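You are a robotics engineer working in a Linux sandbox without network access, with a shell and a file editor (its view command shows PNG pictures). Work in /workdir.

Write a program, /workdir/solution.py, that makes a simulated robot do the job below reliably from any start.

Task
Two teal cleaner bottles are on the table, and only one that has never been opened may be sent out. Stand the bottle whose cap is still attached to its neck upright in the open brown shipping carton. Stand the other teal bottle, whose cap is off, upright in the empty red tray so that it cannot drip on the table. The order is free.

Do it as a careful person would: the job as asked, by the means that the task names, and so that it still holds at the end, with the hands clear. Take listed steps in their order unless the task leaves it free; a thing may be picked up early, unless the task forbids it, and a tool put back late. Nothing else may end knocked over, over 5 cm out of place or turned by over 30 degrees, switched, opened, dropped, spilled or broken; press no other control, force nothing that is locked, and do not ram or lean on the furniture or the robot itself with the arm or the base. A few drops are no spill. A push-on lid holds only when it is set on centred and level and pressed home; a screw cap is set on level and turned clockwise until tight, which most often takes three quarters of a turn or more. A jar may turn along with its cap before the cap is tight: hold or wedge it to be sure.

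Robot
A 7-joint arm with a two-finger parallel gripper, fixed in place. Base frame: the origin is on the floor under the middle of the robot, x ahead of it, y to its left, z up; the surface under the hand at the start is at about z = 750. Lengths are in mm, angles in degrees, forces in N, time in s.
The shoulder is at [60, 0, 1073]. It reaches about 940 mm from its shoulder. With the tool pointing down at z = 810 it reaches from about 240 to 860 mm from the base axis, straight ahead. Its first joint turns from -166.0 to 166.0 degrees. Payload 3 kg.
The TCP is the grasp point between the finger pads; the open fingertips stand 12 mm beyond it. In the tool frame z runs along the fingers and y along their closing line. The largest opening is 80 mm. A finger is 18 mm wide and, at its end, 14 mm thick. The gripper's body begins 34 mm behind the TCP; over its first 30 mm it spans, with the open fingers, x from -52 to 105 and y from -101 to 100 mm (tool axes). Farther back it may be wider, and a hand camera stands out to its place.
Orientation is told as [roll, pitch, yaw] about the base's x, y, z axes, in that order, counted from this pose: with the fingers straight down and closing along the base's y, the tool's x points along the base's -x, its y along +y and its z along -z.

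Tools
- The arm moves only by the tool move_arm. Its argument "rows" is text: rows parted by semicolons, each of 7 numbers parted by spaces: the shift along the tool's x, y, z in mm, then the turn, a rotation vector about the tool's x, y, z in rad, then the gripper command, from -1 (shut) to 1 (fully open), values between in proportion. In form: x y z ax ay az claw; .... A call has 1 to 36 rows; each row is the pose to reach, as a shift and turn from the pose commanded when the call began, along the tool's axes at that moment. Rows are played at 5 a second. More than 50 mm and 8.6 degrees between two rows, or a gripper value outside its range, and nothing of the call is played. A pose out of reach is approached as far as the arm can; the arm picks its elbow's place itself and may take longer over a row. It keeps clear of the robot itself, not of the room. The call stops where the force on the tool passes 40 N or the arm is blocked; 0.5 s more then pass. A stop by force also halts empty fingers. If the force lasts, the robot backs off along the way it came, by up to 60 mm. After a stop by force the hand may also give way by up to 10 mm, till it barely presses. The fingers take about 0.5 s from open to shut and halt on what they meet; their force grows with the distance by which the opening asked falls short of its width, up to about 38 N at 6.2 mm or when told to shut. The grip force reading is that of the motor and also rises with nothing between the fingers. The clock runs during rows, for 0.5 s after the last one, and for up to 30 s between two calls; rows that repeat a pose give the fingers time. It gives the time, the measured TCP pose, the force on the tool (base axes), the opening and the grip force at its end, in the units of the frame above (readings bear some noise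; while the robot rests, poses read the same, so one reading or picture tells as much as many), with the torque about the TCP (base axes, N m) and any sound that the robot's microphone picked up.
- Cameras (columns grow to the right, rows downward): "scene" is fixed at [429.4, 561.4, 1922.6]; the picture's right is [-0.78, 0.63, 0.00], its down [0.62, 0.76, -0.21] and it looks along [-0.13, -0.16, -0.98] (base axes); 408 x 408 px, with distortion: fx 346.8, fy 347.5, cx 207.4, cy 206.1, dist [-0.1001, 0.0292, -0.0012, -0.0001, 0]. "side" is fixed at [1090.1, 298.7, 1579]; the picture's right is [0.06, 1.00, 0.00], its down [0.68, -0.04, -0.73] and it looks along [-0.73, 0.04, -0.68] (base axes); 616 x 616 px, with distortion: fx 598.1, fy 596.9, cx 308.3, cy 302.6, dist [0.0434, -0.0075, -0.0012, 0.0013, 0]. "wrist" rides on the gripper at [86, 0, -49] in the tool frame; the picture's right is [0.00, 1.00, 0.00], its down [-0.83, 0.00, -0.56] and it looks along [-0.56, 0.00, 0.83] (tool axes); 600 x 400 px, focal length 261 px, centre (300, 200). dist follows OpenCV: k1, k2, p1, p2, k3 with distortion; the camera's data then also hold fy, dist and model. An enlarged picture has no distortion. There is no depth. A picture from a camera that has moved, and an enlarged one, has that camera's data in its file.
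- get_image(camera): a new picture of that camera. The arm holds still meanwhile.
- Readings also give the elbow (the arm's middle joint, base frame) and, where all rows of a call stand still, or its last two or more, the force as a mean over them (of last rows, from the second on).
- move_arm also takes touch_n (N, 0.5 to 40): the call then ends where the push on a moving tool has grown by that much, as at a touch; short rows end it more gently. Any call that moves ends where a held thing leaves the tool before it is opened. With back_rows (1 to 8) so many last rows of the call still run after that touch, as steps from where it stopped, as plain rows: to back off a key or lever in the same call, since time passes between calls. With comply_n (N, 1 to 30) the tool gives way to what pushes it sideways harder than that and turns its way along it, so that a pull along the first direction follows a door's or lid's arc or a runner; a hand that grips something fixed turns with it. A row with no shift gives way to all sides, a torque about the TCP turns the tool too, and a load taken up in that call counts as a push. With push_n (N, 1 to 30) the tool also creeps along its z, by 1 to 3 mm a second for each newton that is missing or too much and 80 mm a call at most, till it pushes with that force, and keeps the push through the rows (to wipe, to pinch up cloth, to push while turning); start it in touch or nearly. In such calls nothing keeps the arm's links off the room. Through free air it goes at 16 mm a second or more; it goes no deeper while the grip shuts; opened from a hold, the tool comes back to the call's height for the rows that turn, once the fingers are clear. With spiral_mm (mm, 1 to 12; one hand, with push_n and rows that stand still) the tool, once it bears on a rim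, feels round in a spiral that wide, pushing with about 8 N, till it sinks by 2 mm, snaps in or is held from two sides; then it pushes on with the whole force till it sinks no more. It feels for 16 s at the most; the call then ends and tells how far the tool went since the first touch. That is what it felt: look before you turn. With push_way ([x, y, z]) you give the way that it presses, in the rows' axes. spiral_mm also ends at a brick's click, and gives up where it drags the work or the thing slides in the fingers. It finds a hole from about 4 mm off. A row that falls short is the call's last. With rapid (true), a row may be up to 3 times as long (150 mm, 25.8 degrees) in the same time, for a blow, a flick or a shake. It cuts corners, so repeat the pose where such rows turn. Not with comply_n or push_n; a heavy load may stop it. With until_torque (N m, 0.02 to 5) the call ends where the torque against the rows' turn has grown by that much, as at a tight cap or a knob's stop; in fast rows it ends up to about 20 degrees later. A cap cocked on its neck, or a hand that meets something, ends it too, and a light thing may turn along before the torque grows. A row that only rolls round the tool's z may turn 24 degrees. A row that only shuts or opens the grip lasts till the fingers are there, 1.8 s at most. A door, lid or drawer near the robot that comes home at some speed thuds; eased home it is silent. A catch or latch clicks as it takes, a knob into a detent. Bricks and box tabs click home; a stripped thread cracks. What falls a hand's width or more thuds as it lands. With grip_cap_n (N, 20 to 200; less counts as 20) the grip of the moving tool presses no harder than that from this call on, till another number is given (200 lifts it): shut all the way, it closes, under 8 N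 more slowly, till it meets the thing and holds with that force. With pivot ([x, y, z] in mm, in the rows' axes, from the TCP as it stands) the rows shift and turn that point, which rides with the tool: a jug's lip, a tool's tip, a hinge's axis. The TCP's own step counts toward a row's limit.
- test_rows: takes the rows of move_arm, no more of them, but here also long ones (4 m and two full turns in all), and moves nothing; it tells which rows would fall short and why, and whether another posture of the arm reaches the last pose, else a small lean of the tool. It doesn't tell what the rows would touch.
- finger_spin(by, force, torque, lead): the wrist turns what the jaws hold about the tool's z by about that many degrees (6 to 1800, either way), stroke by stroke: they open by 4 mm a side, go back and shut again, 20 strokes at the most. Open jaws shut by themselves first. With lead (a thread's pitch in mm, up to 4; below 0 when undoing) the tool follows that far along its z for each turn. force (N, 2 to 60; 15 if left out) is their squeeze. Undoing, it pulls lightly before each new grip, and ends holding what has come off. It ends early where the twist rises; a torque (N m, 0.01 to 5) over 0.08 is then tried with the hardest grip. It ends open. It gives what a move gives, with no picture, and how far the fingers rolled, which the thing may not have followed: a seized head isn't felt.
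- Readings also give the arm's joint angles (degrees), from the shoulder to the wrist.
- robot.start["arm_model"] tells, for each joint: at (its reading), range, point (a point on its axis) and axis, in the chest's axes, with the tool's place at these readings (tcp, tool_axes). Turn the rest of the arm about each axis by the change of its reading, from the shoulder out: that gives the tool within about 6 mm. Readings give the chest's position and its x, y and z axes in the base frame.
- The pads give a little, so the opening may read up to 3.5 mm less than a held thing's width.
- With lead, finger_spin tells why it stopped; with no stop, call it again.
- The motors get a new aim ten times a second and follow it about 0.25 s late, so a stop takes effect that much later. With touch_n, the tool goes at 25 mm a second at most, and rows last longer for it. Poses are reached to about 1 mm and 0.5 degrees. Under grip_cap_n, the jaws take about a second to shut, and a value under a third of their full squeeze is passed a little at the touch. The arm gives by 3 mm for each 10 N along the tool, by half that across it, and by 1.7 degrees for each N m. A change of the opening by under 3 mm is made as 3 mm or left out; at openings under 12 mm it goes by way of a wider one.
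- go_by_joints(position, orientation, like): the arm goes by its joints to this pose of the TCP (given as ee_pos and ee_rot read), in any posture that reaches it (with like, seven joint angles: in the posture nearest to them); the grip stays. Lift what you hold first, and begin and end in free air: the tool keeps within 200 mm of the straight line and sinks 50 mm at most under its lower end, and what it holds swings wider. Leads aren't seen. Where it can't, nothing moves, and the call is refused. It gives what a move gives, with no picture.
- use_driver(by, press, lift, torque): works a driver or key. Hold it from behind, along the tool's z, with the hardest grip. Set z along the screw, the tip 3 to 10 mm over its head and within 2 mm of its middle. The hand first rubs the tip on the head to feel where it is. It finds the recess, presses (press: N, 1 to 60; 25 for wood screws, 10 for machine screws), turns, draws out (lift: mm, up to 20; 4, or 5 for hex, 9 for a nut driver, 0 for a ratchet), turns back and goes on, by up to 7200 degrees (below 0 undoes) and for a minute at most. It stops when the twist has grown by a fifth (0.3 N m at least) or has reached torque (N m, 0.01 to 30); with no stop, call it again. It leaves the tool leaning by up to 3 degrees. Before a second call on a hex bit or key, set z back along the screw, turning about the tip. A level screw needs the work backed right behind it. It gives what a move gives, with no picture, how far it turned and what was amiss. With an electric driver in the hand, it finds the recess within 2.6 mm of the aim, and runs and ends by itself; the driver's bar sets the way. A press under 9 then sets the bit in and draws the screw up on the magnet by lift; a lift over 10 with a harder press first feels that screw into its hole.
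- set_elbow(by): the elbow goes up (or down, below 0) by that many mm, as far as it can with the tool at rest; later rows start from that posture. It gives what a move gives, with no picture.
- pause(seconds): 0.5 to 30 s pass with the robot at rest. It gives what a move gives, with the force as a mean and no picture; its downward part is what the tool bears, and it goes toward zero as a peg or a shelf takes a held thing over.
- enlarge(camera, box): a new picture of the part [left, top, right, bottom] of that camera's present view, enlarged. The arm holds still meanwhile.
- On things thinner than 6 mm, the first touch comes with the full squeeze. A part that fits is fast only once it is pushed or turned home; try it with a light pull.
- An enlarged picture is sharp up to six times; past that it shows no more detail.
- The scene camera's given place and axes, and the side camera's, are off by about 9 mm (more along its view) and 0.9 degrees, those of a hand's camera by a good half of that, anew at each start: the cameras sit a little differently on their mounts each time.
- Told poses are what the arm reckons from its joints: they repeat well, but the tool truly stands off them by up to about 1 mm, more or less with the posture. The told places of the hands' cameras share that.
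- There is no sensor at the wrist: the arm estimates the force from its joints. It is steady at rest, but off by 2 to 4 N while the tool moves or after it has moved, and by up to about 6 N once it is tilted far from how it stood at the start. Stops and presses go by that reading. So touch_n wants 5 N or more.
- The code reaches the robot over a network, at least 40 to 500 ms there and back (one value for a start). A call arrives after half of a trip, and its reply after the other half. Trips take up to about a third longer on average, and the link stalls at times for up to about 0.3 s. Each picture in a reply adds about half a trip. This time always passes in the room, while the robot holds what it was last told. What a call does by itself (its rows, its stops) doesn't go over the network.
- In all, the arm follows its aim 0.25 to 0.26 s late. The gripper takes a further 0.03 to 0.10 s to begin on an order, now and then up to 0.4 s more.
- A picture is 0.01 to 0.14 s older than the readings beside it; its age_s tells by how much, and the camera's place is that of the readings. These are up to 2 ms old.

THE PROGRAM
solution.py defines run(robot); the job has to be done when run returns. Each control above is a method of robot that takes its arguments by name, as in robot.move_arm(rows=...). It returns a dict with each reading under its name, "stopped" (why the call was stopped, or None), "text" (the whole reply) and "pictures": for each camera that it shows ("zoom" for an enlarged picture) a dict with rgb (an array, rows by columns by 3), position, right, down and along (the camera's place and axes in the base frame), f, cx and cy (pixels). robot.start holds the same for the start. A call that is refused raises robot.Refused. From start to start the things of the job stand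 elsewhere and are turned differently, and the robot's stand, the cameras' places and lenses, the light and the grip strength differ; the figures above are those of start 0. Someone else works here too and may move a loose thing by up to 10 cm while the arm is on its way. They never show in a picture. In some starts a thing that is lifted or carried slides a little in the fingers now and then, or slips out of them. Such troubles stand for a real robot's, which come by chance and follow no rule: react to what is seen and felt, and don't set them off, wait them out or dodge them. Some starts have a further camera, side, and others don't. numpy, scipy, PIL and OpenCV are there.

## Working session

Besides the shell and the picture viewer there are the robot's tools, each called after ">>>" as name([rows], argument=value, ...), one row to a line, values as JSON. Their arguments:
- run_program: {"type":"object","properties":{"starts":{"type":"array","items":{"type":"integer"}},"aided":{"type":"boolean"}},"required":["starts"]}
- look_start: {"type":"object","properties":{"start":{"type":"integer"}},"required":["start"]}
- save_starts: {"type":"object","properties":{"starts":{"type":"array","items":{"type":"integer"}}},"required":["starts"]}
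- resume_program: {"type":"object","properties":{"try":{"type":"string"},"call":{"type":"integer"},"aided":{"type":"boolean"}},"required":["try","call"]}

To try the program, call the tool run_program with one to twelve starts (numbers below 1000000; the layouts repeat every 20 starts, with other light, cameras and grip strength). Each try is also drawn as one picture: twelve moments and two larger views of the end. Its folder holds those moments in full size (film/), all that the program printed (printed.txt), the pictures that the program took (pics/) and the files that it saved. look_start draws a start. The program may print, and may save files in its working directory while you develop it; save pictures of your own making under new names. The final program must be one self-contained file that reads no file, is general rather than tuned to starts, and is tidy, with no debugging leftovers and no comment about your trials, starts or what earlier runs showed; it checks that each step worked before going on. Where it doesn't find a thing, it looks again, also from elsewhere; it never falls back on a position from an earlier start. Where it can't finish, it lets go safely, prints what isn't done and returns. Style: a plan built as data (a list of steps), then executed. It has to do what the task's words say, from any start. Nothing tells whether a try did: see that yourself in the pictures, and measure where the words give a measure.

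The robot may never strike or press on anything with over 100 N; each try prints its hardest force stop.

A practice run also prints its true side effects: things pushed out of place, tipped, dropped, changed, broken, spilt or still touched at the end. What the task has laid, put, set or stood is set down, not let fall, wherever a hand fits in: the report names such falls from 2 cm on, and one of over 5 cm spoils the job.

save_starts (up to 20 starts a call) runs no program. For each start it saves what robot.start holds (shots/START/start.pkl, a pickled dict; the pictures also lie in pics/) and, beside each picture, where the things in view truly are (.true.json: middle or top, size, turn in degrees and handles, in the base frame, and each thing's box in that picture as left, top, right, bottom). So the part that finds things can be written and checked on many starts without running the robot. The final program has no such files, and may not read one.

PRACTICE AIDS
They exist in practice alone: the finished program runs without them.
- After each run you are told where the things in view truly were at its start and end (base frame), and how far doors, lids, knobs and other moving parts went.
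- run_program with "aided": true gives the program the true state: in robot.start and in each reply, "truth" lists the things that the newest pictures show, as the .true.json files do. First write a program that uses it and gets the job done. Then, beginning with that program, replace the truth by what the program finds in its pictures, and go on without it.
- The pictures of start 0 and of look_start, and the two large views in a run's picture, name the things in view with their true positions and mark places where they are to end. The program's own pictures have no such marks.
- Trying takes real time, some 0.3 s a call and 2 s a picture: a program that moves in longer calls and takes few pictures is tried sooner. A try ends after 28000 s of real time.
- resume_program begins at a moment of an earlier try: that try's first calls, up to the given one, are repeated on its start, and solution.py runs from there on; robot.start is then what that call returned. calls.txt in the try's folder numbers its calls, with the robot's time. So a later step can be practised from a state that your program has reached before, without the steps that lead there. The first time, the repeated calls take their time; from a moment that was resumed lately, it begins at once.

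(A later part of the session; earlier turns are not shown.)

View /workdir/runs/107_start124/film.png

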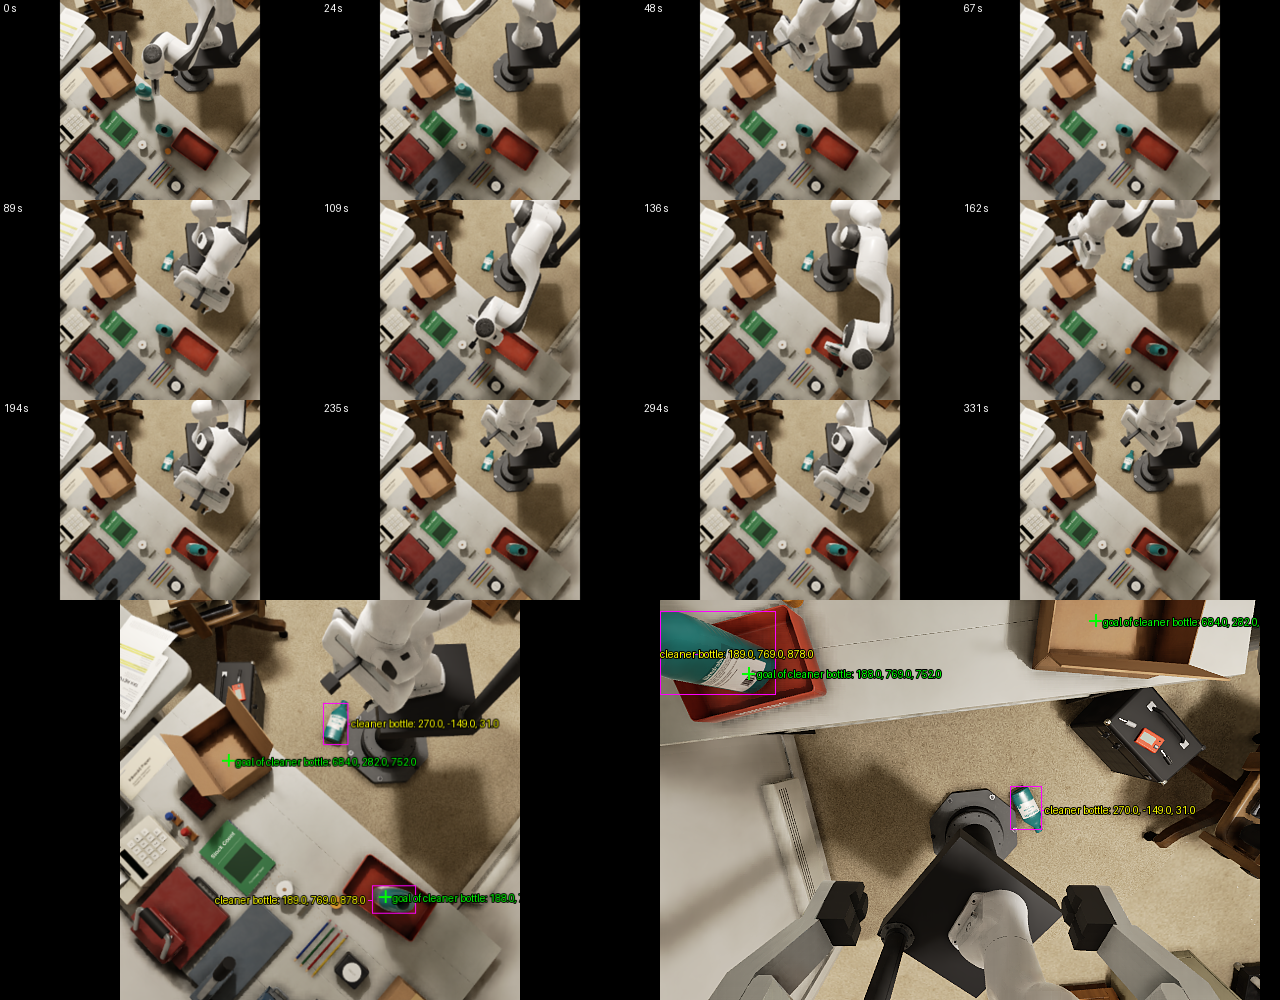

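View /workdir/view/w124.png

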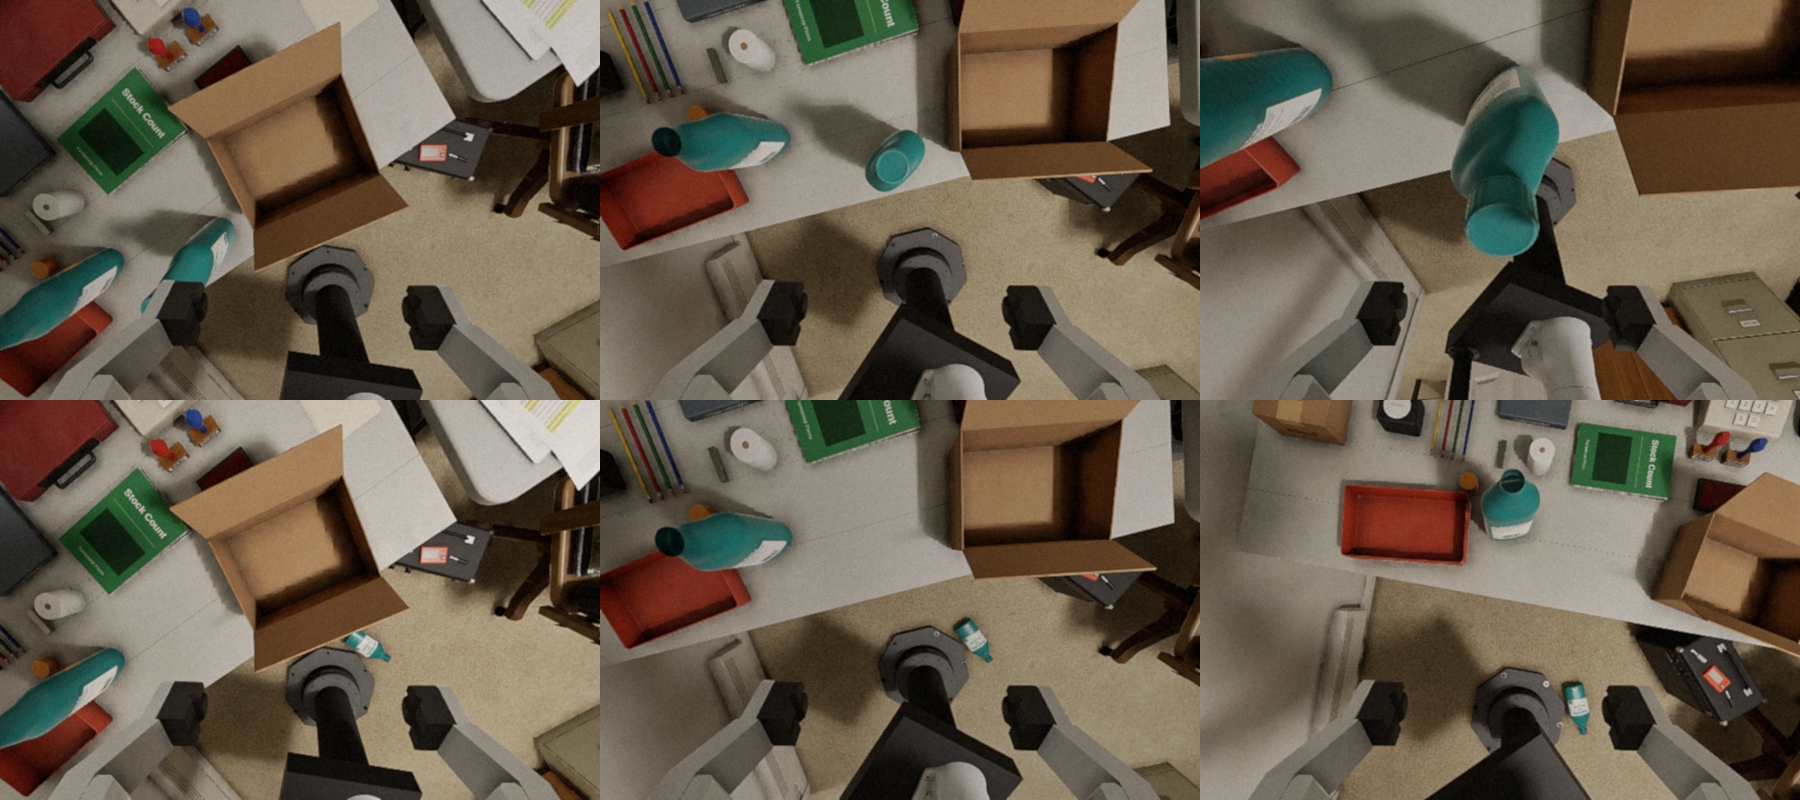

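```bash
cd /workdir/dev; ls slips* exp*; cat slips3.py; python3 slips3.py 30 | tail -90; grep -l "set_jaws(.*width - \|grip_cap" exp*.py part2*.py
```

```text
exp1.py
exp10.py
exp11.py
exp12.py
exp13.py
exp14.py
exp15.py
exp16.py
exp17.py
exp18.py
exp19.py
exp2.py
exp20.py
exp21.py
exp22.py
exp3.py
exp4.py
exp5.py
exp6.py
exp7.py
exp8.py
exp9.py
slips.py
slips2.py
slips3.py
import glob,re,os,sys,numpy as np
from final_v96 import bearing,wrapped
lo=int(sys.argv[1]) if len(sys.argv)>1 else 59
n=t=0
for d in sorted(glob.glob('../runs/*_start*')):
    if not os.path.exists(d+'/log.txt') or int(os.path.basename(d)[:3])<lo: continue
    L=open(d+'/log.txt').read().split('\n'); step=''; last=None; grip=None
    for i,l in enumerate(L):
        if l.startswith('=='): step=l[3:]
        m=re.match(r'(\w+) bottle \[([^\]]*)\] (-?\d+) .*match ([\d.]+)',l)
        if m and step.startswith('grasp '): last=(np.array(m.group(2).split(),float),int(m.group(3)))
        m=re.match(r'\s*([\d.]+) \[([^\]]*)\] F',l)
        if m:
            aim=np.array(m.group(2).split(','),float)
            if step.startswith('grasp '): grip=aim
            if 'left the tool' in l and step.startswith(('lift','carry')) and last and grip is not None:
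                rel=abs((last[1]-(bearing(grip)+grip[3]+90)+90)%180-90)
                yaw=last[1]+bearing(aim)-bearing(grip)
                res='?'; name=step.split("'")[1]; st=''
                for x in L[i+2:]:
                    if x.startswith('=='): st=x
                    if x.startswith('fallen ['):
                        f=re.match(r'fallen \[([^\]]*)\] (\d+) (-?\d+)',x); res='FELL dir-vs-hand %d'%wrapped(int(f.group(3))-bearing(aim)-aim[3]); 
                        if float(x.split()[-1])>0.4: break
                    mm=re.match(name+r' \[([^\]]*)\] (-?\d+) .*match ([\d.]+)',x)
                    if mm and st.startswith('== grasp '):
                        p=np.array(mm.group(1).split(),float); res='moved %.0f turned %d'%(np.linalg.norm(p[:2]-aim[:2]),(int(mm.group(2))-yaw+90)%180-90); break
                n+=1; t+=res.startswith('FELL')
                print(os.path.basename(d),step.split()[0],name[0],'h',round(aim[2]-985),'tilt',round(aim[4]),'closing-vs-wide',round(rel),'w',re.search(r' w ([\d.]+)',l).group(1),res)
print(n,'slips',t,'fell')
030_start35 carry c h 74 tilt 0 closing-vs-wide 13 w 0.0 ?
030_start35 carry o h 74 tilt 5 closing-vs-wide 21 w 0.0 moved 1 turned -2
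030_start35 carry o h 75 tilt 10 closing-vs-wide 19 w 0.0 moved 3 turned 0
030_start38 carry o h 72 tilt 0 closing-vs-wide 22 w 0.0 moved 5 turned 0
030_start39 carry o h 74 tilt 10 closing-vs-wide 6 w 0.0 moved 25 turned -5
038_start12 lift o h 40 tilt 25 closing-vs-wide 64 w 0.0 moved 6 turned -2
038_start12 lift o h 64 tilt 25 closing-vs-wide 67 w 0.0 moved 2 turned 1
038_start3 carry c h 79 tilt 0 closing-vs-wide 11 w 0.0 FELL dir-vs-hand 13
038_start3 lift o h 38 tilt 5 closing-vs-wide 19 w 0.0 moved 2 turned 5
038_start4 lift o h 45 tilt 15 closing-vs-wide 14 w 0.0 moved 5 turned 0
041_start3 lift o h 42 tilt 5 closing-vs-wide 15 w 0.0 moved 1 turned 0
041_start3 lift o h 52 tilt 5 closing-vs-wide 14 w 0.0 moved 1 turned 0
041_start3 lift o h 45 tilt 5 closing-vs-wide 14 w 0.0 moved 1 turned 0
041_start3 lift c h 68 tilt 0 closing-vs-wide 89 w 0.0 moved 2 turned -17
059_start47 lift c h 66 tilt 0 closing-vs-wide 30 w 0.0 moved 1 turned -7
059_start47 carry o h 74 tilt 0 closing-vs-wide 22 w 0.0 moved 33 turned -3
059_start50 lift o h 48 tilt 0 closing-vs-wide 53 w 0.0 moved 2 turned 5
059_start50 carry o h 74 tilt 0 closing-vs-wide 48 w 0.0 moved 34 turned 0
059_start51 lift o h 46 tilt 0 closing-vs-wide 69 w 0.0 moved 1 turned -2
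061_start53 carry o h 74 tilt 25 closing-vs-wide 70 w 0.0 moved 9 turned 0
061_start59 lift o h 74 tilt 10 closing-vs-wide 3 w 0.0 moved 1 turned -2
061_start59 carry o h 74 tilt 10 closing-vs-wide 4 w 0.0 moved 35 turned -2
061_start59 lift o h 42 tilt 10 closing-vs-wide 3 w 0.0 moved 6 turned 1
061_start59 carry o h 74 tilt 10 closing-vs-wide 3 w 0.0 moved 34 turned -3
061_start60 lift o h 42 tilt 0 closing-vs-wide 16 w 0.0 moved 4 turned 5
061_start61 carry o h 75 tilt 10 closing-vs-wide 13 w 0.0 moved 33 turned -1
063_start35 lift o h 49 tilt 5 closing-vs-wide 20 w 0.0 moved 1 turned 0
063_start35 lift o h 48 tilt 5 closing-vs-wide 20 w 0.0 moved 3 turned -5
072_start12 lift o h 41 tilt 25 closing-vs-wide 22 w 0.0 moved 2 turned 0
072_start12 carry o h 75 tilt 25 closing-vs-wide 21 w 0.0 FELL dir-vs-hand -20
073_start35 lift o h 66 tilt 5 closing-vs-wide 21 w 0.0 moved 2 turned -4
078_start12 lift o h 62 tilt 25 closing-vs-wide 15 w 0.0 FELL dir-vs-hand -8
079_start53 lift o h 74 tilt 25 closing-vs-wide 71 w 17.9 FELL dir-vs-hand 44
079_start72 carry o h 75 tilt 25 closing-vs-wide 63 w 0.0 FELL dir-vs-hand -38
081_start53 carry o h 74 tilt 10 closing-vs-wide 74 w 0.0 moved 33 turned -2
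082_start53 lift c h 54 tilt 0 closing-vs-wide 2 w 0.6 moved 1 turned 0
093_start1035 carry c h 75 tilt 0 closing-vs-wide 17 w 0.0 FELL dir-vs-hand -27
093_start1035 lift o h 51 tilt 0 closing-vs-wide 17 w 0.0 moved 4 turned 0
097_start53 lift c h 75 tilt 0 closing-vs-wide 8 w 0.0 moved 1 turned 0
097_start53 lift c h 58 tilt 0 closing-vs-wide 9 w 0.0 moved 1 turned 0
097_start66 lift o h 38 tilt 0 closing-vs-wide 59 w 0.0 FELL dir-vs-hand -130
097_start66 lift o h 38 tilt 0 closing-vs-wide 84 w 0.0 moved 1 turned 9
097_start67 lift o h 46 tilt 0 closing-vs-wide 21 w 0.0 moved 4 turned -2
097_start67 carry o h 76 tilt 0 closing-vs-wide 19 w 0.0 moved 18 turned -2
097_start71 carry o h 75 tilt 0 closing-vs-wide 70 w 0.0 FELL dir-vs-hand -11
097_start79 lift c h 74 tilt 0 closing-vs-wide 35 w 0.0 FELL dir-vs-hand 56
097_start97 lift o h 74 tilt 10 closing-vs-wide 74 w 0.0 moved 1 turned 0
101_start1035 lift o h 49 tilt 0 closing-vs-wide 19 w 0.0 moved 1 turned -2
102_start108 lift o h 61 tilt 0 closing-vs-wide 8 w 18.8 moved 3 turned 3
102_start109 lift o h 40 tilt 0 closing-vs-wide 13 w 14.0 moved 0 turned 0
102_start111 lift c h 74 tilt 0 closing-vs-wide 67 w 0.0 FELL dir-vs-hand 53
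103_start112 lift o h 42 tilt 8 closing-vs-wide 61 w 0.0 moved 3 turned -1
103_start98 lift c h 46 tilt 0 closing-vs-wide 50 w 0.0 moved 5 turned 0
104_start97 lift o h 59 tilt 10 closing-vs-wide 73 w 0.0 moved 2 turned 1
106_start111 lift c h 58 tilt 0 closing-vs-wide 56 w 0.0 moved 2 turned -5
55 slips 10 fell
part2_light.py
```

```bash
cd /workdir; cmp solution.py runs/107_start128/solution.py && echo identical; head -8 solution.py; grep -n "#" solution.py | cut -c1-150; grep -nE "\bopen\(|truth|pickle|json|sleep|np\.load|imread" solution.py
```

```text
identical
"""Stand the capped teal bottle in the brown carton and the open one in the red tray.

The things are found by fitting their shapes to pictures of the hand camera, whose mount is
first measured on the finger pads. Each bottle is taken by its neck, carried low, set down by
touch and checked. A bottle that has fallen is stood up again, and the loose cap is put back if
the fall has pushed it away. Lengths are in mm, angles in degrees, all in the robot's base frame.
"""
from collections import namedtuple
21:PALE = np.array([205.0, 198.0, 186.0])  # the colour tests are made for pictures in which pale grey looks like this
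54:# ---------------------------------------------------------------- geometry
158:# ---------------------------------------------------------------- pictures
322:# ---------------------------------------------------------------- the things
329:        self.least_on_edges = 0.35 if flap else 0.43  # a flap may stand at another angle
568:# ---------------------------------------------------------------- the arm
570:GRIP = 235.0        # height on a bottle at which the pads hold it
571:CARRY = 74.0        # least height of a carried bottle's foot over the table
572:TWIST = -15.0       # the usual twist: the hand camera looks back from the far side
573:SLANT = 5.0         # a carried bottle may lean this much, foot outward, where the arm's reach ends
574:FULL_STRETCH = 705  # the most that is asked of the arm, from shoulder to wrist
762:# ---------------------------------------------------------------- the way to carry a bottle
774:        # The table surely spans the places where things stand, and runs on behind them.
782:        # A bottle that drops onto a rim topples, and it may then tumble over the table's edge.
823:# ---------------------------------------------------------------- the steps
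837:        self.swept = []         # the views of the last search
838:        self.held = None        # the bottle's pose in the hand's frame
839:        self.trail = []         # aims that led here from where the bottle was picked up
840:        self.cap_place = None   # where the loose cap stood at first
841:        self.toppled = False    # whether a bottle has been found fallen
1182:        # The jaws open only just over the neck, so that they part it from what stands beside it.
1249:# ---------------------------------------------------------------- the plan
```

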